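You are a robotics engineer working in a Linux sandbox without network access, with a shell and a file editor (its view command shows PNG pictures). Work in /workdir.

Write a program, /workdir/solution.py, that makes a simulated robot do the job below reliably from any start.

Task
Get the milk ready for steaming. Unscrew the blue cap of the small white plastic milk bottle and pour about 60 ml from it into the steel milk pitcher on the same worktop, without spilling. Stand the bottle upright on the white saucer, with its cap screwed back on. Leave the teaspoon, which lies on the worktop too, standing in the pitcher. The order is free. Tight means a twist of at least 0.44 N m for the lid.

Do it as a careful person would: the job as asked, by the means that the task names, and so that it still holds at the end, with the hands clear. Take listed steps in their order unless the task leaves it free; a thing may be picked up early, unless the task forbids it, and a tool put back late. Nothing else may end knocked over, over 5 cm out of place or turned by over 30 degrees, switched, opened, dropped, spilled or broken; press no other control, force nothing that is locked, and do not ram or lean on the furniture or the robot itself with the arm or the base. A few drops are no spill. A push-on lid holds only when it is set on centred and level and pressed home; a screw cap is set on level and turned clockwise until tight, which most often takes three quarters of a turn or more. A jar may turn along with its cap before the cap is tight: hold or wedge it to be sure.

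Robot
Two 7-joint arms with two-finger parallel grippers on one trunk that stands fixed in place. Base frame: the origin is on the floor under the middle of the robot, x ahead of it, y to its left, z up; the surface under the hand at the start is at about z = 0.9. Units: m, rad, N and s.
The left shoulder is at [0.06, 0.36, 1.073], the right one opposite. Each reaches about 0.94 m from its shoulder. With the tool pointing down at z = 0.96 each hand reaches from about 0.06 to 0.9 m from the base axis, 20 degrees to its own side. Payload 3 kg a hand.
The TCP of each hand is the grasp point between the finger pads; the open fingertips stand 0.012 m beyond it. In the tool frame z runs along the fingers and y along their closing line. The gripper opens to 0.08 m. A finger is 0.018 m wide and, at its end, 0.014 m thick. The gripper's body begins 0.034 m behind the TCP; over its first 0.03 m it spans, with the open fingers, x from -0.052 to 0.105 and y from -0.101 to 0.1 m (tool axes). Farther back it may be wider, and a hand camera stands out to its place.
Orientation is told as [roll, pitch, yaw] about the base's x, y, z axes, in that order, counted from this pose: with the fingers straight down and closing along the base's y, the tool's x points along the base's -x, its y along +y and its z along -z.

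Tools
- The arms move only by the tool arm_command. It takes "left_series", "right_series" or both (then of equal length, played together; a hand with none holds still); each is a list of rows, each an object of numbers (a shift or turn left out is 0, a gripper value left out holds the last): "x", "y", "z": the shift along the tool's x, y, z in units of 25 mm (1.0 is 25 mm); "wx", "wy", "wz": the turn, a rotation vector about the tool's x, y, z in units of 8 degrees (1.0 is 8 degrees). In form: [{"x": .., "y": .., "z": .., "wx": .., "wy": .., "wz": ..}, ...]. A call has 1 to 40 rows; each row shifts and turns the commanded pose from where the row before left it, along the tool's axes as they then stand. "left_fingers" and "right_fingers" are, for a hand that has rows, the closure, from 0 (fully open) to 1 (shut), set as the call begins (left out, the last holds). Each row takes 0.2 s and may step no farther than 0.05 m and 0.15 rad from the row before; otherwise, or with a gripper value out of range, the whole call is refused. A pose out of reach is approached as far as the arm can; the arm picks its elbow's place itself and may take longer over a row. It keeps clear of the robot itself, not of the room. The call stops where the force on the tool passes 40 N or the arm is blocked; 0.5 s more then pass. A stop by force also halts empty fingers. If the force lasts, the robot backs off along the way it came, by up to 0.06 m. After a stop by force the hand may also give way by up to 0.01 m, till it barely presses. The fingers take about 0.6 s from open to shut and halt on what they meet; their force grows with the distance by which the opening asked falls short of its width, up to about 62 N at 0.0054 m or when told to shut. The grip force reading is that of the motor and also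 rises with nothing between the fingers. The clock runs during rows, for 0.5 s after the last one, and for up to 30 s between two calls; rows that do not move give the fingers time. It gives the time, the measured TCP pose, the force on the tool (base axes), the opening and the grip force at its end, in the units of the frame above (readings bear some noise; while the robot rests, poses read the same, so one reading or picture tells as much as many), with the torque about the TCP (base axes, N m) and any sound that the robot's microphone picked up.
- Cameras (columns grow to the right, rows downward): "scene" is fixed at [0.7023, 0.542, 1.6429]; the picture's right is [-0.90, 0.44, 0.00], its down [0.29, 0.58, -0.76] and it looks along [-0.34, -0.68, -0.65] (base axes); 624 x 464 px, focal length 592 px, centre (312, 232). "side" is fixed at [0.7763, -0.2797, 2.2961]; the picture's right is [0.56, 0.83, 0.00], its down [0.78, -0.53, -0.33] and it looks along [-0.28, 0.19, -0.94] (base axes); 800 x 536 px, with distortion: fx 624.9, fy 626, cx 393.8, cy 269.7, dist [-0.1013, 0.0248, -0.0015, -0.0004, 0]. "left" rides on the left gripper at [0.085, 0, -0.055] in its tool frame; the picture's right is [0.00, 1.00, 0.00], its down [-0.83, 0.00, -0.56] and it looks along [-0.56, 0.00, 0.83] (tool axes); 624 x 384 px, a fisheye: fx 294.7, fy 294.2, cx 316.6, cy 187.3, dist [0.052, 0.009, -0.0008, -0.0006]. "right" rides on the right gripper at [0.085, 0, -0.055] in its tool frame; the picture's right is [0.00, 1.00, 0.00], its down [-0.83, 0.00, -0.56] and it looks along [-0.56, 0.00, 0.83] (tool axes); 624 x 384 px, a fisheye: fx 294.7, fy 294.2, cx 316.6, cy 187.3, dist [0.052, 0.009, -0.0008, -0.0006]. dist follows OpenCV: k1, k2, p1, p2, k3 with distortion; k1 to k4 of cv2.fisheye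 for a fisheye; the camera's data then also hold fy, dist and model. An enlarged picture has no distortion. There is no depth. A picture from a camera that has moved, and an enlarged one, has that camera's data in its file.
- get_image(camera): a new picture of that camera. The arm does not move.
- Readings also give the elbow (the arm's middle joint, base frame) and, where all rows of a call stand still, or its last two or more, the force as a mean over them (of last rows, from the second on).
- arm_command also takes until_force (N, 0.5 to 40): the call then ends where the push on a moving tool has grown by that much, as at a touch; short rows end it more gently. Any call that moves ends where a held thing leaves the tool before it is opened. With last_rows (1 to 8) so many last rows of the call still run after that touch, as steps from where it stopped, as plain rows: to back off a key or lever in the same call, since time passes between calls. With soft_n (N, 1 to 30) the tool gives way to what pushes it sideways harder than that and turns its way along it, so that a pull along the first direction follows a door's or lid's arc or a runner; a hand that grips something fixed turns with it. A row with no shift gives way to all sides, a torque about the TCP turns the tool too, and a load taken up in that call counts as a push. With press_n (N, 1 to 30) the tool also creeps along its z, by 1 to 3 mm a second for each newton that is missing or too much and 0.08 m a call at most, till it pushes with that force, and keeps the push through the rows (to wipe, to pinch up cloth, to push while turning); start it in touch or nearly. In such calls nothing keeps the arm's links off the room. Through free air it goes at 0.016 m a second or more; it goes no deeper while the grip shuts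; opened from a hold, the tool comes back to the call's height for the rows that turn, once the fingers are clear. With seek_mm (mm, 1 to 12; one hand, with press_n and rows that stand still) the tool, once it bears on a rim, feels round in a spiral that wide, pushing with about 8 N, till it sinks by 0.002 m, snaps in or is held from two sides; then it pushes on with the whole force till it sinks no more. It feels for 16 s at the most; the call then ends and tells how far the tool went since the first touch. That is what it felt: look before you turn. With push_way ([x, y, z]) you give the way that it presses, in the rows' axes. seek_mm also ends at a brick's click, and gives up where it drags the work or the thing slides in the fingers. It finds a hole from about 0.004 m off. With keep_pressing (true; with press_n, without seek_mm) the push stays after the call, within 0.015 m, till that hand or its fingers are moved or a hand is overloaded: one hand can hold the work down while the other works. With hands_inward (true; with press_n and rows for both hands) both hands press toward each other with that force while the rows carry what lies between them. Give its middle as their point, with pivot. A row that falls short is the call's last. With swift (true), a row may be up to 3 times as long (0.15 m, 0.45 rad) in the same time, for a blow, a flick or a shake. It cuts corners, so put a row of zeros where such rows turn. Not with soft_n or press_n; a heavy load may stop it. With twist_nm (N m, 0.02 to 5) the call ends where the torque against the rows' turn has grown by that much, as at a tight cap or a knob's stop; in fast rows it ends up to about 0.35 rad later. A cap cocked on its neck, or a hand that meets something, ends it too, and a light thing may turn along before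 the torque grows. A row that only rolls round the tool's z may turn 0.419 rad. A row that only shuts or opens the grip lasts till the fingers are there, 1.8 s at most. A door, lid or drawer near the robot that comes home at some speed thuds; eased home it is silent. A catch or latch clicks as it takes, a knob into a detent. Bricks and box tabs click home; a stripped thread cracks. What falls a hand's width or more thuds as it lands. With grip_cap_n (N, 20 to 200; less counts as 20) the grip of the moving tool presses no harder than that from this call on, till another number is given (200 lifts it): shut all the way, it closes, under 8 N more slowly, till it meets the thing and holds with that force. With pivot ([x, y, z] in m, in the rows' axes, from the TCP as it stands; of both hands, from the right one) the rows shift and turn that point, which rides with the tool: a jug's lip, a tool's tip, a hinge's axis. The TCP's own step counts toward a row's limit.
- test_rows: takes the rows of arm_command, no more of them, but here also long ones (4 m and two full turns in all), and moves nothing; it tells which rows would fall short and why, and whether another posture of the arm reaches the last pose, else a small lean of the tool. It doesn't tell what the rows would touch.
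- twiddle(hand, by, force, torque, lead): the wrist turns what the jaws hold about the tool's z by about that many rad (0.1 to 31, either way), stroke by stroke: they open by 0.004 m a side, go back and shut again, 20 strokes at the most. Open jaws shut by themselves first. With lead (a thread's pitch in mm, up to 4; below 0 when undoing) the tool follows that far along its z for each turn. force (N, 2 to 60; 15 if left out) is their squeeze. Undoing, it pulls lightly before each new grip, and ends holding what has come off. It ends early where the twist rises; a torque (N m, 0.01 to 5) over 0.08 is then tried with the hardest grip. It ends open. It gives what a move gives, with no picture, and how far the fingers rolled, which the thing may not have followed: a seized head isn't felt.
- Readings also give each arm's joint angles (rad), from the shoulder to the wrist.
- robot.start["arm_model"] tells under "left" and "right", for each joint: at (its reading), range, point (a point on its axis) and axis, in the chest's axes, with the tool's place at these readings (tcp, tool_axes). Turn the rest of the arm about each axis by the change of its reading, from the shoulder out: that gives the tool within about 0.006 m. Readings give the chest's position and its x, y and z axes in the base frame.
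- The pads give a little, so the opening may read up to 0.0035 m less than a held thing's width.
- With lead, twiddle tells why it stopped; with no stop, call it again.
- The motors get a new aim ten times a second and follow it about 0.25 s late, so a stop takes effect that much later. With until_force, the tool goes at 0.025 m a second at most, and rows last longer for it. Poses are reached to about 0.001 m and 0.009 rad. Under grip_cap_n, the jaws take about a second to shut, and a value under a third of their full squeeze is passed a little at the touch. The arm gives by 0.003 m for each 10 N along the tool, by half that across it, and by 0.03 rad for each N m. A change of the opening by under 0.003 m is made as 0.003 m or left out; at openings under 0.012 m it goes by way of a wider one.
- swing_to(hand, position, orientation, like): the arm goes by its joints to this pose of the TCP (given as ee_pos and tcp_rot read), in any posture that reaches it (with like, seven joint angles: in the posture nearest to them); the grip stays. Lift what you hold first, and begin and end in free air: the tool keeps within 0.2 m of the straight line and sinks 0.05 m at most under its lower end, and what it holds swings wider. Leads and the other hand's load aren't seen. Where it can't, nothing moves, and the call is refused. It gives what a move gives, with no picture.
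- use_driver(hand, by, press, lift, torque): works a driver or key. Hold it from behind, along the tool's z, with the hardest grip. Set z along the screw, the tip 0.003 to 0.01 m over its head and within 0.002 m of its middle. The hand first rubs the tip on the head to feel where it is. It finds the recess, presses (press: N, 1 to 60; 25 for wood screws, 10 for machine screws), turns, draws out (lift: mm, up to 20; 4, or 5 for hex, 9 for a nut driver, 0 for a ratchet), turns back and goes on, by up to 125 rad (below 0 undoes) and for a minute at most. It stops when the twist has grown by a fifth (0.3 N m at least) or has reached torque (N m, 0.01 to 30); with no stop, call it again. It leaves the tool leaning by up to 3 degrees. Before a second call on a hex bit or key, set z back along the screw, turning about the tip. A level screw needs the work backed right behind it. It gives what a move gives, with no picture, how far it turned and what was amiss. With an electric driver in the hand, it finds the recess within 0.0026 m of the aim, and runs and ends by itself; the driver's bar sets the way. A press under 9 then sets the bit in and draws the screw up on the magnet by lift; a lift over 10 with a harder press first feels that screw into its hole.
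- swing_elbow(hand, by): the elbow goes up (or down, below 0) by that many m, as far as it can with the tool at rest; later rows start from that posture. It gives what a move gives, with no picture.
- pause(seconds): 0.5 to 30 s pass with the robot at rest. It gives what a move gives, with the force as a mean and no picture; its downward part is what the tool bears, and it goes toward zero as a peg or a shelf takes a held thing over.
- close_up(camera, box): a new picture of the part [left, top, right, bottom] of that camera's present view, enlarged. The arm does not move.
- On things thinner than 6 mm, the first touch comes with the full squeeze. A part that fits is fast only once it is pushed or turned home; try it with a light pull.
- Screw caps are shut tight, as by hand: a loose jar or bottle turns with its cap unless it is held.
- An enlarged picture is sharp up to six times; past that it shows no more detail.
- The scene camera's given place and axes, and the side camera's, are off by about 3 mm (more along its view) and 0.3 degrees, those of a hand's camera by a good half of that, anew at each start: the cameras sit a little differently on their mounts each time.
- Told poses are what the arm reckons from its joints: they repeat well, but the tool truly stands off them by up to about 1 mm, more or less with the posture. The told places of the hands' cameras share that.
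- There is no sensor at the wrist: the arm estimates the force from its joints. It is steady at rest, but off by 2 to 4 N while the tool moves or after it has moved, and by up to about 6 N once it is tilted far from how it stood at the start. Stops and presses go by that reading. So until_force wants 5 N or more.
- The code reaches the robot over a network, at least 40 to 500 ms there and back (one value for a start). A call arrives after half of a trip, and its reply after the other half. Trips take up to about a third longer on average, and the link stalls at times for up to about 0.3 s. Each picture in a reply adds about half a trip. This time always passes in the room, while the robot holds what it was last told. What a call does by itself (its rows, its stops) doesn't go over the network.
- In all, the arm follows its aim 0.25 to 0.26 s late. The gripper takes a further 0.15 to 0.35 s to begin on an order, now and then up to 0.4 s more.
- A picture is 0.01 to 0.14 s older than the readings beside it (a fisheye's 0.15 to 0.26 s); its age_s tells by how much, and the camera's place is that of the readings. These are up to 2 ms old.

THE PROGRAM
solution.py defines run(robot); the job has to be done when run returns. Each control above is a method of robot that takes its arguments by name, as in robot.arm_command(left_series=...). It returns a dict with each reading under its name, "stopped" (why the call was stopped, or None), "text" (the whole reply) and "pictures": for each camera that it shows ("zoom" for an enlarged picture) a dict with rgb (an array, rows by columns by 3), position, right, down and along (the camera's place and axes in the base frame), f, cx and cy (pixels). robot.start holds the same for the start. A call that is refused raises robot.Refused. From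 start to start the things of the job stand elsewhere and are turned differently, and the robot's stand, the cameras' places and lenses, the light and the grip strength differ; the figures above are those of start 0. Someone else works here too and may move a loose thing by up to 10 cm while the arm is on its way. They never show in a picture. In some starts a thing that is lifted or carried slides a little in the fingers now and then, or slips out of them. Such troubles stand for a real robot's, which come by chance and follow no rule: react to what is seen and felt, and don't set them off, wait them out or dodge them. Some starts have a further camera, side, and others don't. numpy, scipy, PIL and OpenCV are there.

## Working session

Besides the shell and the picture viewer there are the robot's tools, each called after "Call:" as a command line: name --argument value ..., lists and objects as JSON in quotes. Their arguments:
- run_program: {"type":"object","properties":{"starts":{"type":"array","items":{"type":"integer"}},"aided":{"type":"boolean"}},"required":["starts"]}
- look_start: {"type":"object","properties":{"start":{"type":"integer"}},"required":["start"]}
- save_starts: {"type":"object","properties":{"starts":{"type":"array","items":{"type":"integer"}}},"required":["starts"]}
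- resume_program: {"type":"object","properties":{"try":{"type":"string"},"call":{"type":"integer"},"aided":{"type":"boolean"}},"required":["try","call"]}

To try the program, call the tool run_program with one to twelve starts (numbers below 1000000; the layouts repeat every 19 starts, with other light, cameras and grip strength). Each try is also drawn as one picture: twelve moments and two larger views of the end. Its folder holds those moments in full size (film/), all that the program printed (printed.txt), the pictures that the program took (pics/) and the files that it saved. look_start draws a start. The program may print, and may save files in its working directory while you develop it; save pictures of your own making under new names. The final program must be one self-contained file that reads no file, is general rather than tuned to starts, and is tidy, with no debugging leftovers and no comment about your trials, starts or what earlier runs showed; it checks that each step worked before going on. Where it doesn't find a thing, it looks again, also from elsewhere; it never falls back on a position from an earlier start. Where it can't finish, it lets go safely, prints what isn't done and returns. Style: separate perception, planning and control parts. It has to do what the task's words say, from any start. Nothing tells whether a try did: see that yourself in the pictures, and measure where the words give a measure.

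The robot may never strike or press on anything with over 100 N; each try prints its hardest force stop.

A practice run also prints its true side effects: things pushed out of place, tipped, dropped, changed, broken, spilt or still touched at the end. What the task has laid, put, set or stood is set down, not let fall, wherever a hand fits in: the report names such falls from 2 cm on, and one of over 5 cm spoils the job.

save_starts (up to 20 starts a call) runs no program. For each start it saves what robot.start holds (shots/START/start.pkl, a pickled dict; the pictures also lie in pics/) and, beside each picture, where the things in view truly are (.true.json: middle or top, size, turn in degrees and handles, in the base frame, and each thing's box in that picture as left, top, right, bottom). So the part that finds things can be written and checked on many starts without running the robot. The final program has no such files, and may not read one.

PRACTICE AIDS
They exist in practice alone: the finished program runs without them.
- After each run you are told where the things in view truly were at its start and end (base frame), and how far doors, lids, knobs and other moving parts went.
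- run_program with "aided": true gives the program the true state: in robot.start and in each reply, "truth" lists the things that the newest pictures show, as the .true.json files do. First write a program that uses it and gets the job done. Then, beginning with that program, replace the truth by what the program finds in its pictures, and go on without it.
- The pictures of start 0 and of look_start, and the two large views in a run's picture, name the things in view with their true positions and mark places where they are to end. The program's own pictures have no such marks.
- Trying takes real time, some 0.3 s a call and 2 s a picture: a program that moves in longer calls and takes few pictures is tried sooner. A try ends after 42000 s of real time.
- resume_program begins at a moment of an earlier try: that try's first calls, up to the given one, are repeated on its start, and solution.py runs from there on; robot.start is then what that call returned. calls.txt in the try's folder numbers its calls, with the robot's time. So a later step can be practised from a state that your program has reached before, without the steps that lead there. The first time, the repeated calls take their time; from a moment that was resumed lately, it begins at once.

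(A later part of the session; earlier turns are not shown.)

```bash
cd /workdir/dev && cat s_c.py
```

```text
CAP_RADIUS, CAP_HEIGHT, CAP_TOP = 0.021, 0.016, 0.156
BOTTLE_RADIUS, BOTTLE_HEIGHT, LIP_RADIUS = 0.036, 0.153, 0.018
BOTTLE_PROFILE = ([0, 0.1, 0.112, 0.123, 0.133, 0.139, 0.14, BOTTLE_HEIGHT],
                  [BOTTLE_RADIUS, BOTTLE_RADIUS, 0.033, 0.027, CAP_RADIUS, CAP_RADIUS, LIP_RADIUS, LIP_RADIUS])
SPOON_TIP = np.array([0.07, 0, 0.0105])
RIM_RADIUS, RIM_HEIGHT = 0.031, 0.097
SAUCER_RADIUS, SAUCER_HEIGHT = 0.06, 0.017
ROUND_TOPS = {'bottle': (CAP_RADIUS, CAP_TOP), 'pitcher': (RIM_RADIUS, RIM_HEIGHT),
              'saucer': (SAUCER_RADIUS, SAUCER_HEIGHT), 'cap': (CAP_RADIUS, CAP_HEIGHT)}


def ring(radius, z, angles=np.linspace(-np.pi, np.pi, 90, endpoint=False)):
    return level(angles) * np.reshape(radius, (-1, 1)) + z * Z


def rim(start, end, count):
    """A stretch of the pitcher's rim; the spout is at angle 0."""
    angles = np.linspace(start, end, count)
    return ring(np.interp(np.degrees(np.abs(wrap(angles))), [0, 5, 10, 15, 20, 25, 32],
                          [0.0388, 0.0382, 0.0366, 0.0346, 0.033, 0.032, 0.0309]), RIM_HEIGHT, angles)


def spoon_height(along):
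    """How high a lying spoon is, so far from its middle toward the bowl."""
    return np.interp(along, [-0.07, -0.055, -0.04, 0.018, 0.07], [0.002, 0.002, 0.0035, 0.013, 0.0105])


def spoon_half_width(along):
    return np.maximum(np.interp(along, [-0.06, -0.03, 0.018], [0.0042, 0.0037, 0.0018]),
                      0.0141 * np.sqrt(np.clip(1 - ((along - 0.0487) / 0.0217) ** 2, 0, 1)))


def bottle_half_width(along):
    """The radius of the closed bottle, so far from its middle toward the cap."""
    return np.maximum(np.interp(along + CAP_TOP / 2, *BOTTLE_PROFILE), CAP_RADIUS)


def flanks(half_width, height, *stretches):
    """Both sides of each stretch of a long thing that lies along x."""
    return [[np.stack([along, side * half_width(along), height(along)], -1) for side in (1, -1)]
            for along in (np.linspace(*stretch, 22) for stretch in stretches)]


# The edges that each thing shows, in its own frame, grouped in parts that must all be seen.
OUTLINES = {
    'bottle': [[ring(CAP_RADIUS - 0.0003, CAP_TOP - 0.0003)]],
    'saucer': [[ring(SAUCER_RADIUS, SAUCER_HEIGHT)]],
    'pitcher': [[rim(0.5, 2 * np.pi - 0.5, 90)], [rim(-0.5, 0.5, 30)]],
    'spoon': flanks(spoon_half_width, spoon_height, (-0.066, -0.026), (-0.024, 0.018), (0.029, 0.069)),
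    'lying bottle': flanks(bottle_half_width, lambda along: np.full_like(along, BOTTLE_RADIUS),
                           (-0.07, 0.02), (0.026, 0.052), (0.058, 0.076)),
    'cap': [[ring(CAP_RADIUS - 0.0003, CAP_HEIGHT - 0.0003)]],
}


def edge_field(image, sigma):
    """Edge directions as doubled angles, of length near 1 where an edge outdoes the usual texture."""
    down, across = np.gradient(blur(image, sigma))
    power = down ** 2 + across ** 2
    usual = np.median(np.r_[power[power > 1e-9], 1e-9])
    field = np.dstack([across ** 2 - down ** 2, 2 * across * down]) / (power + 4 * usual)[..., None]
    return field.astype(np.float32)


def fine_detail(view):
    """Contrast finer than the worktop's speckle, as polished steel shows it."""
    power = blur((blur(view.grey, 0.7) - blur(view.grey, 1.6)) ** 2, 1.5)
    return np.log1p(power / (np.median(power) + 1e-9))


def colour_fit(name, view):
    """From 0 to 1 for each pixel: how well its colour suits the thing's top."""
    if name in ('bottle', 'cap'):
        return np.clip(view.blue / 0.2, 0, 1)
    if name == 'saucer':
        return np.clip((view.grey - np.float32(np.percentile(view.grey, 20))) / 0.6, 0, 1)
    return np.ones_like(view.grey)


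def mosaic(views, plane, feature, sharpness):
    """The mean of a feature over the views that see each point, the closest views counting most."""
    total, weights = 0, 1e-3
    for view in views:
        reach = np.linalg.norm(plane - view.position, axis=-1)
        seen = view.sample(view.grey, plane)[1]
        weight = (seen * (0.001 * view.picture['f'] / reach) ** sharpness)[..., None]
        total, weights = total + np.atleast_3d(feature(view)) * weight, weights + weight
    return (total / weights).astype(np.float32)


def round_top_score(name, views, grid):
    radius, height = ROUND_TOPS[name]
    plane = grid.points(TABLE + height)
    field = mosaic(views, plane, lambda view: edge_field(view.sample(view.grey, plane)[0], 0.7), 2)
    colour = mosaic(views, plane, lambda view: view.sample(colour_fit(name, view), plane)[0], 2)
    cells = np.arange(-int(radius / grid.step) - 4, int(radius / grid.step) + 5)
    offset = cells[None] + 1j * cells[:, None]
    band = np.exp(-0.5 * (np.abs(offset) - radius / grid.step) ** 2)
    kernel = band / band.sum() * np.exp(2j * np.angle(offset))
    edges = cv2.filter2D(field[..., 0], -1, kernel.real) + cv2.filter2D(field[..., 1], -1, kernel.imag)
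    return edges * blur(colour, 0.4 * radius / grid.step) ** 2, np.zeros(grid.shape)


def mean_over(mask, image):
    return cv2.filter2D(image, -1, mask / mask.sum())


def spoon_fit(detail, along, across):
    """A spoon is a shiny bowl and a shiny handle with plain worktop around them."""
    outside = np.maximum(np.abs(across) - spoon_half_width(along), np.abs(along) - 0.07)
    bowl, handle, around = [mean_over(mask, detail[..., 0]) for mask in (
        (outside < 0) & (along > 0.028), (outside < 0.001) & (along < 0.028), (outside > 0.008) & (outside < 0.018))]
    return np.minimum(bowl - around, 2 * (handle - around))


def lying_bottle_fit(colours, along, across):
    """A lying bottle is a blue cap on a white body with darker worktop around them."""
    outside = np.maximum(np.abs(across) - bottle_half_width(along), np.abs(along) - CAP_TOP / 2)
    cap, around = (outside < 0) & (along > 0.056), (outside > 0.002) & (outside < 0.01) & (along > 0)
    blue, white = colours[..., 0], colours[..., 1]
    return (mean_over(cap, blue) * (1 - mean_over((outside > 0.002) & (outside < 0.008) & (along > 0.056), blue))
            * (mean_over((outside < 0) & (along < 0.055), white) - 0.5 * mean_over(around, white)))


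def long_thing_score(name, views, grid):
    """For each cell, how well a long thing fits there when turned best, and that turn."""
    height, feature, fit = {
        'spoon': (0.008, fine_detail, spoon_fit),
        'lying bottle': (BOTTLE_RADIUS, lambda view: np.dstack([colour_fit('cap', view), colour_fit('saucer', view)]),
                         lying_bottle_fit)}[name]
    plane = grid.points(TABLE + height)
    image = mosaic(views, plane, lambda view: view.sample(feature(view), plane)[0], 4)
    y, x = np.meshgrid(*[np.arange(-0.09, 0.0901, grid.step)] * 2)
    yaws = np.arange(-np.pi, np.pi, np.pi / 36)
    scores = [fit(image, x * np.cos(yaw) + y * np.sin(yaw), y * np.cos(yaw) - x * np.sin(yaw)) for yaw in yaws]
    return np.max(scores, 0), yaws[np.argmax(scores, 0)]


def search(name, views, low, high, count=4):
    """The likeliest places (x, y, z, yaw) of a thing on the worktop between two corners."""
    grid = Grid(np.subtract(low[:2], 0.09), np.add(high[:2], 0.09), 0.00125 if name in ROUND_TOPS else 0.002)
    score, yaws = (round_top_score if name in ROUND_TOPS else long_thing_score)(name, views, grid)
    score[((grid.xy < low[:2]) | (grid.xy > high[:2])).any(-1)] = -1
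    places = []
    for _ in range(count):
        cell = np.unravel_index(score.argmax(), score.shape)
        places.append(np.r_[grid.xy[cell], TABLE, yaws[cell]])
        score[np.linalg.norm(grid.xy - grid.xy[cell], axis=-1) < 0.04] = -1
    return places


def outline_score(view, parts):
    """A function that tells, for many poses of an outline, how well the picture's edges run along it."""
    field = edge_field(view.grey, 0.8)

    def score(turns, origins, tolerance):
        soft = blur(field, max(tolerance / view.pixel_size(origins[0] + turns[0] @ parts[0][0][0]), 0.8))
        scores = []
        for lines in parts:
            points = np.concatenate(lines) @ turns.transpose(0, 2, 1) + origins[:, None]
            tangents = np.concatenate([np.gradient(line, axis=0) for line in lines]) @ turns.transpose(0, 2, 1)
            way = view.project(points + 0.1 * tangents) - view.project(points)
            doubled = 2 * np.arctan2(way[..., 1], way[..., 0])
            edges, inside = view.sample(soft, points)
            along = -(edges[..., 0] * np.cos(doubled) + edges[..., 1] * np.sin(doubled))
            scores.append((along * inside).sum(1) / np.maximum(inside.sum(1), 0.5 * inside.shape[1]))
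        return 0.5 * (np.mean(scores, 0) + np.min(scores, 0))

    return score


def border_score(view, borders, facing):
    """A function that tells, for many poses of a round thing, how well its borders show in a picture."""

    def score(turns, origins, tolerance):
        pixel = view.pixel_size(origins[0])
        width, total = max(tolerance, 1.2 * pixel), 0
        for image, radius, z, middle, half, (out, up) in borders:
            angles = facing + np.radians(np.linspace(middle - half, middle + half, 40))
            soft = blur(view.blue / 0.15 if image == 'blue' else view.grey / 0.3, 0.7 * width / pixel)
            sides = [ring(radius + step * out, z + step * up, angles) @ turns.transpose(0, 2, 1) + origins[:, None]
                     for step in (-width, width)]
            total += np.tanh(view.sample(soft, sides[0])[0] - view.sample(soft, sides[1])[0]).mean(1)
        return total / len(borders)

    return score


def best_pose(score, axes, origin, moves, reaches, steps=(0.001, 0.0004, 0.00016)):
    """The best pose, and its score, within so many steps along each of the moves (shift and turn)."""
    for step in steps:
        twists = step * np.array(list(itertools.product(*[range(-n, n + 1) for n in reaches]))) @ moves
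        turns = Rotation.from_rotvec(twists[:, 3:]).as_matrix() @ axes
        best = score(turns, origin + twists[:, :3], 0.6 * step).argmax()
        axes, origin, reaches = turns[best], origin + twists[best, :3], np.minimum(reaches, 3)
    return axes, origin, score(axes[None], origin[None], 0)[0]


def refine(name, view, place):
    """The place near this one at which a thing's outline fits a close view, and how well (0 to 1)."""
    parts, long = OUTLINES[name], name not in ROUND_TOPS
    score, moves = outline_score(view, parts[:1] if name == 'pitcher' else parts), np.diag([1, 1, 0, 0, 0, 20])[[0, 1, 5]]
    axes, origin, fit = max((best_pose(score, turn(Z, place[3] + flip), place[:3], moves, [7, 7, 5 * long])
                             for flip in (0, np.pi)[:1 + long]), key=lambda found: found[2])
    if name == 'pitcher':
        axes, origin, fit = best_pose(outline_score(view, parts), axes, origin, moves[2:], [157], [0.001])
    colour, seen = view.sample(colour_fit(name, view), origin + parts[0][0][None] * [0.8, 0.8, 1])
    return np.r_[origin, bearing(axes[:, 0])], fit * (colour * seen).sum() / max(seen.sum(), 1)


# Arcs at which a round thing's picture changes: the picture (blue or grey), radius, height over the
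# thing's top, middle and half-width in degrees from the camera's side, and the way (out, up) it fades.
CAP_TOP_BORDERS = [('blue', 0.0205, 0, 180, 70, (1, 0)), ('grey', 0.0205, 0, 0, 60, (1, 0))]
BORDERS = {
    'cap': CAP_TOP_BORDERS + [('blue', CAP_RADIUS, -CAP_HEIGHT, 0, 60, (0, -1))],
    'bottle': CAP_TOP_BORDERS + [('blue', CAP_RADIUS, -0.0203, 0, 60, (0, -1))],
    'body': [('grey', 0.0164, 0, 0, 90, (-1, 0)), ('grey', 0.0164, 0, 180, 90, (-1, 0)),
             ('blue', 0.018, -0.014, 0, 65, (-1, 0)), ('blue', 0.0205, -0.0185, 0, 80, (1, 0))],
}


def cap_shows(view, lip):
    """Whether the bottle's mouth is covered by the blue cap."""
    return np.median(view.sample(view.blue, lip + ring(0.008, 0)[None])[0]) > 0.12


def locate_held(name, view, axes, origin, hinge):
    """The pose near this one of a round thing that may have slid and swung about the fingers' closing line."""
    if name == 'body' and cap_shows(view, origin):
        axes, top, fit = locate_held('bottle', view, axes, origin, hinge)
        return axes, top - (CAP_TOP - BOTTLE_HEIGHT) * axes[:, 2], fit
    sight = unit(origin - view.position)
    across = unit(np.cross(sight, hinge))
    depth = 25 * np.linalg.norm(origin - view.position)
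    moves = np.vstack([np.c_[[across, np.cross(sight, across), depth * sight], np.zeros((3, 3))],
                       np.r_[0, 0, 0, 40 * hinge]])
    score = border_score(view, BORDERS[name], bearing(-sight @ axes))
    axes, origin, _ = best_pose(score, axes, origin, moves, [12, 12, 4, 0], [0.001])
    return best_pose(score, axes, origin, moves, [3, 3, 2, 4], [0.001, 0.0004, 0.00016, 0.00006])


def handle_contrast(view, pitcher):
    """How clearly a spoon's handle crosses the plain milk, in a view from over the pitcher."""
    grid = Grid(pitcher[:2] - 0.04, pitcher[:2] + 0.04, 0.0005)
    grey = view.sample(view.grey, grid.points(TABLE + RIM_HEIGHT))[0]
    inner = np.linalg.norm(grid.xy - pitcher[:2], axis=-1) < 0.017
    across, along = np.meshgrid(*[np.arange(-0.012, 0.0121, grid.step)] * 2)
    best = 0
    for yaw in np.arange(0, np.pi, np.pi / 24):
        u, v = along * np.cos(yaw) + across * np.sin(yaw), across * np.cos(yaw) - along * np.sin(yaw)
        bands = [(np.abs(u) < 0.008) & (np.abs(v - offset) < 0.001) for offset in (-0.005, 0, 0.005)]
        left, middle, right = [cv2.filter2D(grey, -1, band / band.sum()) for band in bands]
        ridge = np.maximum(np.minimum(left, right) - middle, middle - np.maximum(left, right))
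        best = max(best, ridge[inner].max())
    return best


def wall_radius(height):
    """The pitcher's inner radius at this height over the worktop."""
    return np.interp(height, [0.02, 0.042, 0.052, 0.062, 0.082, RIM_HEIGHT],
                     [0.041, 0.0384, 0.0368, 0.0349, 0.031, 0.0304])


def milk_below(height):
    """The ml that the pitcher holds up to this height, give or take a constant."""
    heights = np.linspace(0, height, 200)
    return np.mean(np.pi * wall_radius(heights) ** 2) * height * 1e6


def milk_level(view, pitcher, low, high):
    """The height, between two bounds, of the line where the milk meets the pitcher's far wall."""
    heights = np.arange(low - 0.002, high + 0.002, 0.0001)
    angles = bearing(pitcher[:3] - view.position) + np.radians(np.linspace(-60, 60, 120))
    wall = pitcher[:3] + level(angles) * wall_radius(heights)[:, None, None] + heights[:, None, None] * Z
    grey, seen = view.sample(view.grey, wall)
    sight = view.position - wall
    crossing = wall + sight * (pitcher[2] + RIM_HEIGHT - wall[..., 2:]) / sight[..., 2:]
    seen &= np.linalg.norm((crossing - pitcher[:3])[..., :2], axis=-1) < RIM_RADIUS - 0.003
    slope = np.gradient(cv2.GaussianBlur(grey, (0, 0), sigmaX=3, sigmaY=3), axis=0)
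    score = ((np.tanh(np.abs(slope) / 0.015) * seen).sum(1) / np.maximum(seen.sum(1), 30))[20:-20]
    return heights[20 + score.argmax()], score.max()
```

```bash
cd /workdir/dev && cat s_d.py
```

```text
# ======================================================================================= planning

BOTTLE_HEIGHT, LIP_RADIUS = 0.153, 0.018
BOTTLE_PROFILE = ([0, 0.1, 0.112, 0.123, 0.133, 0.139, 0.14, BOTTLE_HEIGHT],
                  [0.036, 0.036, 0.033, 0.027, 0.021, 0.021, LIP_RADIUS, LIP_RADIUS])
CAP_GRASP, SAUCER_FLOOR, PITCHER_FLOOR = 0.152, 0.008, 0.005
CRUISE, CARRY = 1.16, 1.19
TARGET_ML = 60
TILTS = np.radians(np.arange(20, 91, 2.5))
NO_LOAD = np.zeros((0, 4))
PARK = {'left': pose_at([0.42, 0.34, 1.38]), 'right': pose_at([0.42, -0.55, 1.37])}
# Where the bottle's lip is while both hands work on it, and the right hand's pose for that.
MEETING = np.array([0.52, 0.0455, 1.242])
STATION = pose_at(MEETING - [0, 0.0055, 0.092], np.pi / 2, np.pi / 2)
# The right hand comes from afar, so that its elbow stays up and its shoulder keeps clear of its stops.
WAY_IN = [pose_at([0.66, -0.2, 1.26], 0.8), shifted(STATION, -0.09 * Y)]
ASIDE = pose_at([0.52, -0.48, 1.38], 1.0, np.pi / 2)
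SWEEP = [np.array([x, y, TABLE, 0]) for x in (0.4, 0.62, 0.84) for y in (0.17, -0.05, -0.27)]
SURVEY = [{'left': pose_at([x, 0.12, z], heading, pitch), 'right': pose_at([x, -0.22, z], -heading, pitch)}
          for x, z, heading, pitch in ((0.42, 1.27, 0, -0.35), (0.48, 1.28, 1.0, -0.2), (0.56, 1.24, 0, -0.25),
                                       (0.64, 1.25, -1.4, -0.3), (0.72, 1.19, 0, 0))]
# Pinches of the spoon: how far from its middle, then the hand's heading, pitch, roll and skew in degrees.
# To stand the spoon, the hand has to lean well back over its end; to carry it, any pinch will do.
PINCHES = {'square': ([-0.032], [180], [-35, -42, -28], [0], [0]),
           'stand': ([-0.032], [180], [-35, -42, -28], [0], [0, 12, -12]),
           'carry': ([-0.02, -0.005, 0.01], [0, 180], [0, 15, -15, 30, -30], [0, 10, -10, 20, -20],
                     [0, 20, -20, 40, -40])}
BOTTLE_BALLS = [(-0.006, 0.025), (-0.022, 0.028), (-0.05, 0.039), (-0.075, 0.039), (-0.1, 0.039), (-0.128, 0.045)]
LOAD_BALLS = {'bottle': BOTTLE_BALLS, 'body': BOTTLE_BALLS, 'cap': [(-0.008, 0.024)],
              'spoon': [(0.013, 0.015), (0.03, 0.015), (0.05, 0.007), (0.065, 0.007), (0.08, 0.007)]}


class Hold:
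    """How a hand holds the bottle (by its cap), the bottle's body, the cap or the spoon.

    Each has its z axis up when it is upright, and its origin at the cap's top, the bottle's lip or
    the spoon's tip."""

    def __init__(self, name, pose, axes, origin):
        self.name, self.axes, self.origin = name, axes_of(pose).T @ axes, to_tool(pose, origin)
        self.balls = np.array([np.r_[self.origin + z * self.axes[:, 2], radius] for z, radius in LOAD_BALLS[name]])

    def place(self, pose):
        """The thing's axes and origin with the hand at this pose."""
        return axes_of(pose) @ self.axes, to_base(pose, self.origin)

    def pose_for(self, origin, heading, tilt=0.0):
        """The hand's pose that puts the thing there, with its top tilted toward the heading."""
        axes = turn(Z, heading) @ turn(Y, tilt) @ self.axes.T
        return pose_of(origin - axes @ self.origin, axes, heading)


def cylinders_of(name, place):
    """Upright cylinders (x, y, radius, top) that cover a thing."""
    parts = {'bottle': [(0, 0.037, 0.125), (0, 0.023, CAP_TOP)],
             'saucer': [(0, SAUCER_RADIUS, 0.018)],
             'cap': [(0, CAP_RADIUS, CAP_HEIGHT)],
             'pitcher': [(0, 0.042, 0.05), (0, 0.035, RIM_HEIGHT), (0.028, 0.012, RIM_HEIGHT),
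                         (-0.046, 0.011, 0.095), (-0.066, 0.011, 0.09)],
             'spoon': [(along, 0.016, 0.014) for along in np.linspace(-0.056, 0.056, 5)]}[name]
    return [np.r_[(place[:3] + along * level(place[3]))[:2], radius, place[2] + top]
            for along, radius, top in parts]


class Room:
    """What is known of the worktop: where the things on it are, and how much room there is."""

    def __init__(self, places, bare, open_space):
        self.places, self.bare, self.open_space = places, bare, open_space

    def clearance(self, balls, ignore=()):
        """The least distance from the balls to the things."""
        x, y, radius, top = np.array([part for name, place in self.places.items() if name not in ignore
                                      for part in cylinders_of(name, place)] + [(0, 0, 0, 0)]).T
        sideways = np.maximum(np.hypot(balls[:, :1] - x, balls[:, 1:2] - y) - radius, 0)
        return (np.hypot(sideways, np.maximum(balls[:, 2:3] - top, 0)) - balls[:, 3:]).min()

    def crowding(self, balls):
        """A cost for coming near the clutter, whose height isn't known."""
        gap = self.open_space[WORKTOP.cells(balls)] - balls[:, 3]
        low = np.clip((1.26 - (balls[:, 2] - balls[:, 3])) / 0.12, 0, 1)
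        return 12 * np.max(low * np.clip(1 - gap / 0.07, 0, None) ** 2)

    def free_spots(self, radius):
        """Bare spots in front of the robot with this much room around them."""
        spots = np.array(list(itertools.product(np.arange(0.42, 0.71, 0.04), np.arange(-0.24, 0.17, 0.04), [TABLE])))
        return [spot for spot in spots if self.bare[WORKTOP.cells(spot)] > radius
                and self.clearance(np.r_[spot, radius][None]) > 0]


class Arm:
    """The kinematics of one arm, which follows a path with as little motion of its joints as it can."""

    def __init__(self, start, hand):
        model, chest = start['arm_model'][hand], np.array(start['chest axes']).T
        self.at = np.array(model['at'])
        self.low, self.high = np.array(model['range']).T
        self.points = np.array(model['point']) @ chest.T + start['chest position']
        self.spindles = np.array([unit(chest @ axis) for axis in model['axis']])
        self.tcp = chest @ model['tcp'] + start['chest position']
        self.axes = Rotation.from_matrix(chest @ np.array(model['tool_axes']).T).as_matrix()
        self.shoulder = self.points[0]
        self.side = 1 if hand == 'left' else -1

    def forward(self, joints):
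        turns = Rotation.from_rotvec(self.spindles * (joints - self.at)[:, None]).as_matrix()
        rotation, offset, points, spindles = np.eye(3), np.zeros(3), np.empty((7, 3)), np.empty((7, 3))
        for i in range(7):
            points[i], spindles[i] = rotation @ self.points[i] + offset, rotation @ self.spindles[i]
            rotation = rotation @ turns[i]
            offset = points[i] - rotation @ self.points[i]
        return rotation @ self.tcp + offset, rotation @ self.axes, points, spindles

    def inverse(self, pose, joints):
        """The joints near these that reach the pose, with the joints' places; None if there are none."""
        goal = axes_of(pose)
        for _ in range(12):
            tcp, axes, points, spindles = self.forward(joints)
            error = np.r_[pose[:3] - tcp, 0.3 * Rotation.from_matrix(goal @ axes.T).as_rotvec()]
            if np.linalg.norm(error) < 0.001:
                return joints, points
            jacobian = np.vstack([np.cross(spindles, tcp - points).T, 0.3 * spindles.T])
            step = jacobian.T @ np.linalg.solve(jacobian @ jacobian.T + 2e-4 * np.eye(6), error)
            joints = np.clip(joints + step * min(1, 0.4 / np.abs(step).max()), self.low + 0.05, self.high - 0.05)
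        return None

    def trace(self, joints, poses):
        """How strained the arm gets along these poses, and balls that cover its forearm on the way."""
        strain, balls = 0, []
        for pose in poses:
            solution = self.inverse(pose, joints)
            if solution is None:
                return None
            joints, points = solution
            margin = min((joints - self.low).min(), (self.high - joints).min(), joints[3] - 0.4)
            strain = max(strain, 3 * max(0, 1 - margin / 0.4) ** 2)
            balls += [np.r_[point, 0.065] for point in np.linspace(points[3], points[5], 6)]
        return strain, np.array(balls)

    def wound(self, pose):
        """The same pose, with its heading counted so that the wrist can turn to it."""
        middle = bearing(pose[:3] - self.shoulder) - self.side * np.pi / 4
        return np.r_[pose[:3], middle + wrap(pose[3] - middle), pose[4:]]

    def stretch(self, pose):
        along = axes_of(pose)[:, 2]
        way = pose[:3] - 0.207 * along - self.shoulder
        return np.linalg.norm(way - 0.088 * unit(way - (way @ along) * along))

    def drawn_in(self, pose):
        """The pose, moved toward the shoulder as far as it takes to reach it with ease."""
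        while self.stretch(pose) > 0.7 and apart(pose, self.shoulder) > 0.3:
            pose = shifted(pose, 0.005 * level(bearing(self.shoulder - pose[:3])))
        return pose

    def route(self, start, goal, height):
        """Poses that lead from one pose to another: up to this height, across and down."""
        if apart(start, goal) < 0.03 and np.abs(goal - start)[3:].max() < 0.3:
            return [goal]
        ends = [self.drawn_in(np.r_[at_height(pose, max(pose[2], height)), pose[3:]]) for pose in (start, goal)]
        return [ends[0]] * int(start[2] < height - 0.01) + [ends[1]] * int(goal[2] < height - 0.01) + [goal]


def densely(poses, stride=0.04, swing=0.2):
    return [poses[0]] + [pose for first, second in zip(poses, poses[1:])
                         for pose in np.linspace(first, second, steps_between(first, second, stride, swing) + 1)[1:]]


class Option:
    """One way to do a step: the poses that a hand goes through, and what speaks against it."""

    def __init__(self, hand, poses, cost, load=NO_LOAD, gap=0.08, ignore=(), height=CRUISE, **details):
        self.hand, self.poses, self.cost = hand, poses, cost
        self.load, self.gap, self.ignore, self.height = load, gap, ignore, height
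        self.__dict__.update(details)

    def balls(self, poses):
        own = np.vstack([HAND_BALLS, NO_LOAD if self.gap is None else finger_balls(self.gap), self.load])
        return np.vstack([balls_at(pose, own) for pose in poses])

    def follow(self, before, after):
        """Carries the poses along with a thing that has moved from one place to another."""
        swing = wrap(after[3] - before[3])
        self.poses = [np.r_[after[:3] + turn(Z, swing) @ (pose[:3] - before[:3]), pose[3] + swing, pose[4:]]
                      for pose in self.poses]

    def adapt(self, before, after):
        """Changes the poses so that a thing that has slid from one hold to another still gets there."""
        for i, pose in enumerate(self.poses):
            axes, origin = before.place(pose)
            self.poses[i] = pose_of(origin - axes @ after.axes.T @ after.origin, axes @ after.axes.T, pose[3])


def least_gap(first, second):
    return (cdist(first[:, :3], second[:, :3]) - first[:, 3:] - second[:, 3]).min(initial=np.inf)


class Planner:
    """Lists the ways to do each step, and ranks them."""

    def __init__(self, start):
        self.arms = {hand: Arm(start, hand) for hand in HANDS}
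        self.room = None

    def rough_cost(self, option, avoid):
        """The cost of an option as far as the hand's own poses tell it; infinite if it can't be done."""
        arm = self.arms[option.hand]
        if max(arm.stretch(pose) for pose in option.poses) > 0.716:
            return np.inf
        balls = option.balls(densely(option.poses, 0.025))
        gap = min(self.room.clearance(balls, option.ignore), least_gap(balls, avoid) - 0.025)
        return option.cost + 6 * max(0, 1 - gap / 0.025) ** 2 + self.room.crowding(balls) if gap > 0.002 else np.inf

    def rank(self, options, state, avoid, enough=12):
        """The options that the arms can carry out from their present (pose, joints), best first.

        `avoid` holds, for each hand, the balls that it has to keep clear of."""
        rough = [(self.rough_cost(option, avoid[option.hand]), option) for option in options]
        ranked = []
        for least, option in sorted(rough, key=lambda entry: entry[0]):
            if least == np.inf or len(ranked) >= enough and least > min(each.cost for each in ranked):
                break
            arm, (pose, joints) = self.arms[option.hand], state[option.hand]
            unwind = arm.wound(option.poses[0]) - option.poses[0]
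            option.poses = [each + unwind for each in option.poses]
            option.route = arm.route(pose, option.poses[0], option.height)
            path = densely([pose] + option.route + option.poses[1:])[1:]
            traced = arm.trace(joints, path)
            if traced is not None:
                strain, balls = traced[0], np.vstack([option.balls(path), traced[1]])
                if least_gap(balls, avoid[option.hand]) > 0.01:
                    option.cost = least + 0.5 * self.room.crowding(balls) + strain
                    ranked.append(option)
        return sorted(ranked, key=lambda option: option.cost)

    def facing(self, hand, point):
        return bearing(point[:3] - self.arms[hand].shoulder)

    def viewpoints(self, hand, name, load, attempt):
        """Poses from which a hand looks down at a thing, from elsewhere at each attempt."""
        place, height = self.room.places[name], 1.2 + 0.07 * (attempt // 3)
        back, aside = ((0, 0), (0.03, 0.1), (0.03, -0.1), (0.12, 0), (-0.06, -0.1), (-0.06, 0.1))[attempt]
        for swing in np.radians([0, 30, -30, 60, -60]):
            heading = self.facing(hand, place) + swing
            position = at_height(place, height) + aside * level(heading + np.pi / 2) - back * level(heading)
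            yield Option(hand, [self.arms[hand].drawn_in(pose_at(position, heading))], abs(swing), load,
                         ignore=list(self.room.places), height=height)

    def lookouts(self, hand, toward, sides, blockers):
        """Poses to the sides of a bearing from which a hand sees into the pitcher, past some balls."""
        pitcher = self.room.places['pitcher']
        for side, slope, reach in itertools.product(np.radians(np.arange(-sides, sides + 1, 15)), np.radians([52, 60]),
                                                    (0.27, 0.32)):
            way = level(toward + side)
            eye = pitcher[:3] + 0.07 * Z + reach * (np.cos(slope) * way + np.sin(slope) * Z)
            if least_gap(np.linspace(np.r_[eye, 0], np.r_[pitcher[:3] + RIM_HEIGHT * Z, 0.02], 12), blockers) > 0:
                pose = pose_at(np.zeros(3), bearing(-way), np.radians(68) - slope)
                spout = max(0, 1 - abs(wrap(bearing(-way) - pitcher[3])) / 1.0)
                cost = abs(abs(side) - 1.1) + spout + 4 * slope + 5 * reach
                yield Option(hand, [shifted(pose, eye - to_base(pose, CAMERA))], cost, gap=2 * CAP_RADIUS, height=1.28)

    # ---- the bottle, by its cap

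    def cap_pitch(self, hand, *places):
        """The least pitch of the hand with which it reaches the cap at all these places, or None."""
        for pitch in 0, 0.25, 0.5:
            poses = [pose_at(at_height(place, place[2] + CAP_GRASP + 0.03), self.facing(hand, place), pitch)
                     for place in places]
            if max(self.arms[hand].stretch(pose) for pose in poses) < 0.707:
                return pitch
        return None

    def cap_grasps(self, hand, name, onward):
        """Grasps from above of the cap, which lies loose or sits on the bottle."""
        place = self.room.places[name]
        height, pitch = {'bottle': (CAP_GRASP, self.cap_pitch(hand, place, *onward) or 0), 'cap': (0.0135, 0)}[name]
        for swing in np.radians([0, 25, -25, 50, -50, 80, -80, 110, -110]):
            grasp = pose_at(place[:3] + height * Z, self.facing(hand, place) + swing, pitch)
            hover = self.arms[hand].drawn_in(shifted(grasp, 0.09 * Z))
            yield Option(hand, [hover, shifted(grasp, 0.03 * Z), grasp], abs(swing), gap=0.07, ignore=[name])

    def settings(self, hand, hold, spots):
        """Ways to put what a hand holds down on one of the (spot, cost)."""
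        height, tilt, swings = {'bottle': (CAP_TOP, 0, 60), 'cap': (CAP_HEIGHT, 0, 60),
                                'spoon': (SPOON_TIP[2], np.pi / 2, 180)}[hold.name]
        for (spot, cost), swing in itertools.product(spots, np.radians(np.arange(-swings, swings + 1, 30))):
            heading = self.facing(hand, spot) + swing
            place = np.r_[spot, heading + np.pi]
            end = hold.pose_for(spot + height * Z - SPOON_TIP[0] * np.sin(tilt) * level(heading), heading, tilt)
            hover = self.arms[hand].drawn_in(shifted(end, 0.06 * Z))
            total = cost + 0.5 * abs(wrap(end[3] - self.facing(hand, spot)))
            if hold.name == 'spoon':
                total += min(self.rough_cost(grasp, NO_LOAD) for grasp in self.spoon_grasps(place, 'square'))
            yield Option(hand, [hover, shifted(end, 0.02 * Z), end], total, hold.balls, 2 * CAP_RADIUS,
                         ['saucer'] * bool(spot[2] > TABLE), CARRY, place=place)

    def relay_spots(self, radius, goal):
        """Roomy spots that both hands reach, the nearer to a goal the better."""
        spots = [(spot, 8 * apart(spot, goal) + 20 * max(0, 0.14 - self.room.clearance(np.r_[spot, 0][None])))
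                 for spot in self.room.free_spots(radius)
                 if all(self.cap_pitch(hand, spot) == 0 for hand in HANDS)]
        return sorted(spots, key=lambda entry: entry[1])[:12]

    # ---- pouring

    def pour_pose(self, hold, heading, tilt):
        """The pose that tilts the bottle so far, with its lip as low over the pitcher as is safe."""
        pitcher = self.room.places['pitcher']
        ahead, _, up = (turn(Z, heading) @ turn(Y, tilt)).T
        mouth = pitcher[:3] + RIM_HEIGHT * Z - 0.013 * level(heading) - LIP_RADIUS * ahead
        walls = [ring(wall_radius(z) + 0.001, z) for z in np.arange(0.03, RIM_HEIGHT, 0.005)]
        handle = [(-x, y, 0.094) for x in np.arange(0.03, 0.078, 0.004) for y in (-0.008, 0, 0.008)]
        surface = pitcher[:3] + np.vstack(walls + [rim(-np.pi, np.pi, 120), handle]) @ turn(Z, pitcher[3]).T
        for rise in np.arange(0.016, 0.2, 0.001):
            way = surface - mouth - rise * Z
            height = way @ up + BOTTLE_HEIGHT
            radial = np.linalg.norm(np.cross(way, up), axis=1) - np.interp(height, *BOTTLE_PROFILE)
            beyond = np.maximum(-height, height - BOTTLE_HEIGHT)
            if np.hypot(np.maximum(radial, 0), np.maximum(beyond, 0)).min() > 0.006:
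                break
        return hold.pose_for(mouth + rise * Z, heading, tilt), rise

    def pours(self, hold):
        pitcher = self.room.places['pitcher']
        for swing in np.radians(np.arange(10, 121, 10)):
            heading = self.facing('right', pitcher) + swing
            poses, rises = zip(*[self.pour_pose(hold, heading, tilt) for tilt in np.radians([20, 40, 60, 85])])
            entry = hold.pose_for(at_height(hold.place(poses[0])[1], MEETING[2] - 0.02), heading, 0.15)
            stretch = max(self.arms['right'].stretch(pose) for pose in poses)
            cost = abs(swing - 1.0) + 200 * rises[2] + 20 * max(0, stretch - 0.55)
            yield Option('right', [entry, *poses], cost, gap=0.072, ignore=['spoon'], height=entry[2], heading=heading)

    # ---- the spoon

    def spoon_grasps(self, spoon, kind):
        """Pinches of the handle of a spoon that lies at this place."""
        for hand, along, *angles in itertools.product(HANDS, *PINCHES[kind]):
            flip, pitch, roll, skew = np.radians(angles)
            gap = 0.022 + 0.03 * abs(np.tan(skew))
            grasp = pose_at(np.zeros(3), spoon[3] + flip + skew, pitch, roll)
            corners = itertools.product((-0.009, 0.009), (-gap / 2 - 0.014, gap / 2 + 0.014), [0.012])
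            lift = 0.001 - to_base(grasp, np.array(list(corners)))[:, 2].min()
            pinch = to_base(grasp, np.array([0.009 * np.sign(pitch), 0, 0.012]))
            if pinch[2] + lift > spoon_height(along) - 0.002:
                continue
            middle = spoon[:3] + along * level(spoon[3])
            grasp = shifted(grasp, middle - at_height(pinch, -lift))
            if (balls_at(grasp, HAND_BALLS) @ [0, 0, 1, -1]).min() < TABLE + 0.002:
                continue
            tip = middle + (SPOON_TIP[0] - along) * level(spoon[3] + skew) + SPOON_TIP[2] * Z
            hold = Hold('spoon', grasp, turn(Z, spoon[3] + skew + np.pi) @ turn(Y, np.pi / 2), tip)
            hover = self.arms[hand].drawn_in(shifted(grasp, 0.14 * Z))
            cost = 8 * abs(skew) + 6 * abs(roll) + 2 * abs(angles[1] - PINCHES[kind][2][0]) / 57 + 10 * abs(along)
            yield Option(hand, [hover, shifted(grasp, 0.025 * Z), grasp], cost, gap=gap, ignore=['spoon'], hold=hold)

    def spoon_standings(self, hand, hold):
        """Ways to stand the held spoon on the pitcher's floor, leaning a little."""
        pitcher = self.room.places['pitcher']
        for swing in np.radians(np.arange(-180, 180, 20)):
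            heading = self.facing(hand, pitcher) + swing
            end = hold.pose_for(pitcher[:3] + PITCHER_FLOOR * Z - 0.02 * level(heading), heading, np.radians(9))
            up = hold.place(end)[0][:, 2]
            yield Option(hand, [shifted(end, 0.125 * up), shifted(end, 0.015 * up), end], 0.3 * abs(swing),
                         gap=None, height=1.21, heading=heading)


def bottle_capacity(tilt):
    """The ml that stay in the bottle at this tilt."""
    heights = np.linspace(0, BOTTLE_HEIGHT, 200)
    radius = np.interp(heights, *BOTTLE_PROFILE) - 0.001
    cut = np.clip(((heights - BOTTLE_HEIGHT) / np.tan(tilt) + radius[-1]) / radius, -1, 1)
    return np.mean(radius ** 2 * (np.arccos(cut) - cut * np.sqrt(1 - cut ** 2))) * BOTTLE_HEIGHT * 1e6


class Dosing:
    """Steers the bottle's tilt so that the flow eases off as the pitcher fills."""

    def __init__(self, tilt, clock, poured):
        self.capacities = np.array([bottle_capacity(each) for each in TILTS])
        self.tilt, self.clock, self.poured = tilt, clock, poured

    def update(self, clock, poured):
        """Takes a new reading and sets the next tilt. If the target will be met before the next
        reading, tells in how many seconds the bottle has to start tilting back."""
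        cycle, gain = clock - self.clock, max(poured - self.poured, 0)
        self.clock, self.poured = clock, poured
        flow, missing = gain / cycle, TARGET_ML - poured
        wait = missing / max(flow, 0.1) - 0.2 - 0.5 * cycle
        if wait < cycle:
            return max(wait, 0)
        wanted = np.clip(missing / (2.5 * cycle), 2, 8)
        capacity = np.interp(self.tilt, TILTS, self.capacities) - np.clip(gain + 2.5 * (wanted - flow), -5, 20)
        self.tilt = min(np.interp(-capacity, -self.capacities, TILTS), self.tilt + np.radians(8))
        return None
```

```bash
cd /workdir/dev && cat s_e.py
```

```text
# ======================================================================================== control

class Trouble(Exception):
    """A step didn't work."""


class Body:
    """Moves the robot's arms, fingers and cameras, and keeps its latest readings."""

    def __init__(self, robot):
        self.robot, self.readings = robot, robot.start
        self.heading = dict.fromkeys(HANDS, 0.0)
        self.trim = dict.fromkeys(HANDS, np.zeros(6))
        self.hold = dict.fromkeys(HANDS)

    def call(self, control, **arguments):
        try:
            reply = getattr(self.robot, control)(**arguments)
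        except self.robot.Refused as refusal:
            raise Trouble(f'the robot refused a call ({refusal})') from refusal
        if 'left_ee_pos' in reply:
            self.readings = reply
        return reply

    def pose(self, hand):
        axes = Rotation.from_euler('xyz', self.readings[hand + '_tcp_rot']).as_matrix() @ DOWN
        return pose_of(self.readings[hand + '_ee_pos'], axes, self.heading[hand])

    def state(self):
        return {hand: (self.pose(hand), np.array(self.readings[hand + '_joint angles'])) for hand in HANDS}

    def gap(self, hand):
        return self.readings[hand + '_finger_gap']

    def holds(self, hand):
        return self.hold[hand] and self.hold[hand].name

    def holder(self, name):
        return next((hand for hand in HANDS if self.holds(hand) == name), None)

    def load(self, hand):
        return self.hold[hand].balls if self.hold[hand] else NO_LOAD

    def balls(self, hand):
        return balls_at(self.pose(hand), np.vstack([HAND_BALLS, finger_balls(self.gap(hand)), self.load(hand)]))

    def rows(self, hand, poses):
        rows = []
        for first, second in zip([self.pose(hand)] + poses, poses):
            axes = axes_of(first)
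            shift = (second - first)[:3] @ axes / 0.025
            swing = Rotation.from_matrix(axes.T @ axes_of(second)).as_rotvec() / np.radians(8)
            rows.append(dict(zip(('x', 'y', 'z', 'wx', 'wy', 'wz'), map(float, [*shift, *swing]))))
        return rows

    def can_follow(self, hand, poses):
        """Whether the robot itself finds that the hand can go through these poses."""
        path = densely([self.pose(hand)] + poses, 0.3, 0.7)[1:]
        try:
            reply = self.call('test_rows', **{hand + '_series': self.rows(hand, path)})
        except Trouble:
            return False
        return 'would fall short' not in reply['text']

    def play(self, paths, **options):
        """Takes the hands through equally long lists of poses, a row each; tells why they stopped."""
        count = len(next(iter(paths.values())))
        for first in range(0, count, 40):
            parts = {hand: path[first:first + 40] for hand, path in paths.items()}
            reply = self.call('arm_command', **options,
                              **{hand + '_series': self.rows(hand, part) for hand, part in parts.items()})
            self.heading.update({hand: part[-1][3] for hand, part in parts.items()})
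            if reply['stopped']:
                return reply['stopped']
        return None

    def eased(self, hand, poses, pace, count=None):
        """Poses for the rows that lead through these, gently starting and stopping at each."""
        path = []
        for first, second in zip([self.pose(hand)] + poses, poses):
            rows = count or steps_between(first, second, 0.031 * pace, 0.093 * pace) + 1
            path += [first + (second - first) * (1 - np.cos(np.pi * k / rows)) / 2 for k in range(1, rows + 1)]
        return path

    def move(self, hand, *poses, pace=1.0):
        pace *= {'body': 0.55, 'bottle': 0.7, 'spoon': 0.8}.get(self.holds(hand), 1)
        stopped = self.play({hand: self.eased(hand, list(poses), pace) + [poses[-1]]})
        miss = self.pose(hand) - poses[-1]
        if stopped or np.linalg.norm(miss[:3]) > 0.006 or np.linalg.norm(miss[3:]) > 0.06:
            raise Trouble(f'the {hand} hand did not get where it was sent ({stopped or "it fell short"})')

    def move_both(self, goals):
        count = max(len(self.eased(hand, [goal], 1.0)) for hand, goal in goals.items())
        stopped = self.play({hand: self.eased(hand, [goal], 1.0, count) + [goal] for hand, goal in goals.items()})
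        if stopped:
            raise Trouble(f'the hands were stopped ({stopped})')

    def touch(self, hand, goal, force=6.0):
        """Moves slowly toward a pose until the hand meets something; tells whether it did."""
        start = self.pose(hand)
        path = list(np.linspace(start, goal, steps_between(start, goal, 0.002, 0.05) + 1)[1:])
        return bool(self.play({hand: path}, until_force=force))

    def fingers(self, hand, gap, force=200, rows=5):
        self.call('arm_command', **{hand + '_series': [{'x': 0}] * rows, hand + '_fingers': 1 - gap / 0.08},
                  grip_cap_n=force)
        return self.gap(hand)

    def grip(self, hand, force):
        return self.fingers(hand, 0, force, 9)

    def twiddle(self, hand, **arguments):
        before = self.readings[hand + '_joint angles'][6]
        reply = self.call('twiddle', hand=hand, **arguments)
        self.heading[hand] += (reply[hand + '_joint angles'][6] - before) * (1 if hand == 'left' else -1)
        return reply

    def seen(self, picture, hand):
        own = np.vstack([HAND_BALLS[:7], finger_balls(self.gap(hand)), self.load(hand)])
        hidden = np.vstack([balls_at(self.pose(hand), own), self.balls(other(hand))])
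        return View(picture, hand, self.trim[hand]).hide(hidden)

    def look(self, hand):
        return self.seen(self.call('get_image', camera=hand)['pictures'][hand], hand)

    def zoom(self, wide, point, radius):
        """An enlarged picture of what lies around a point in a hand's wide view; None if out of sight."""
        middle, half = wide.project(point), radius / wide.pixel_size(point)
        size = np.array(wide.grey.shape[::-1])
        if ((middle < 0.3 * half) | (middle > size - 0.3 * half)).any():
            return None
        return self.zoom_box(wide.camera, np.r_[np.maximum(middle - half, 0), np.minimum(middle + half, size)])

    def zoom_box(self, hand, box):
        return self.seen(self.call('close_up', camera=hand, box=[int(edge) for edge in box])['pictures']['zoom'], hand)
```

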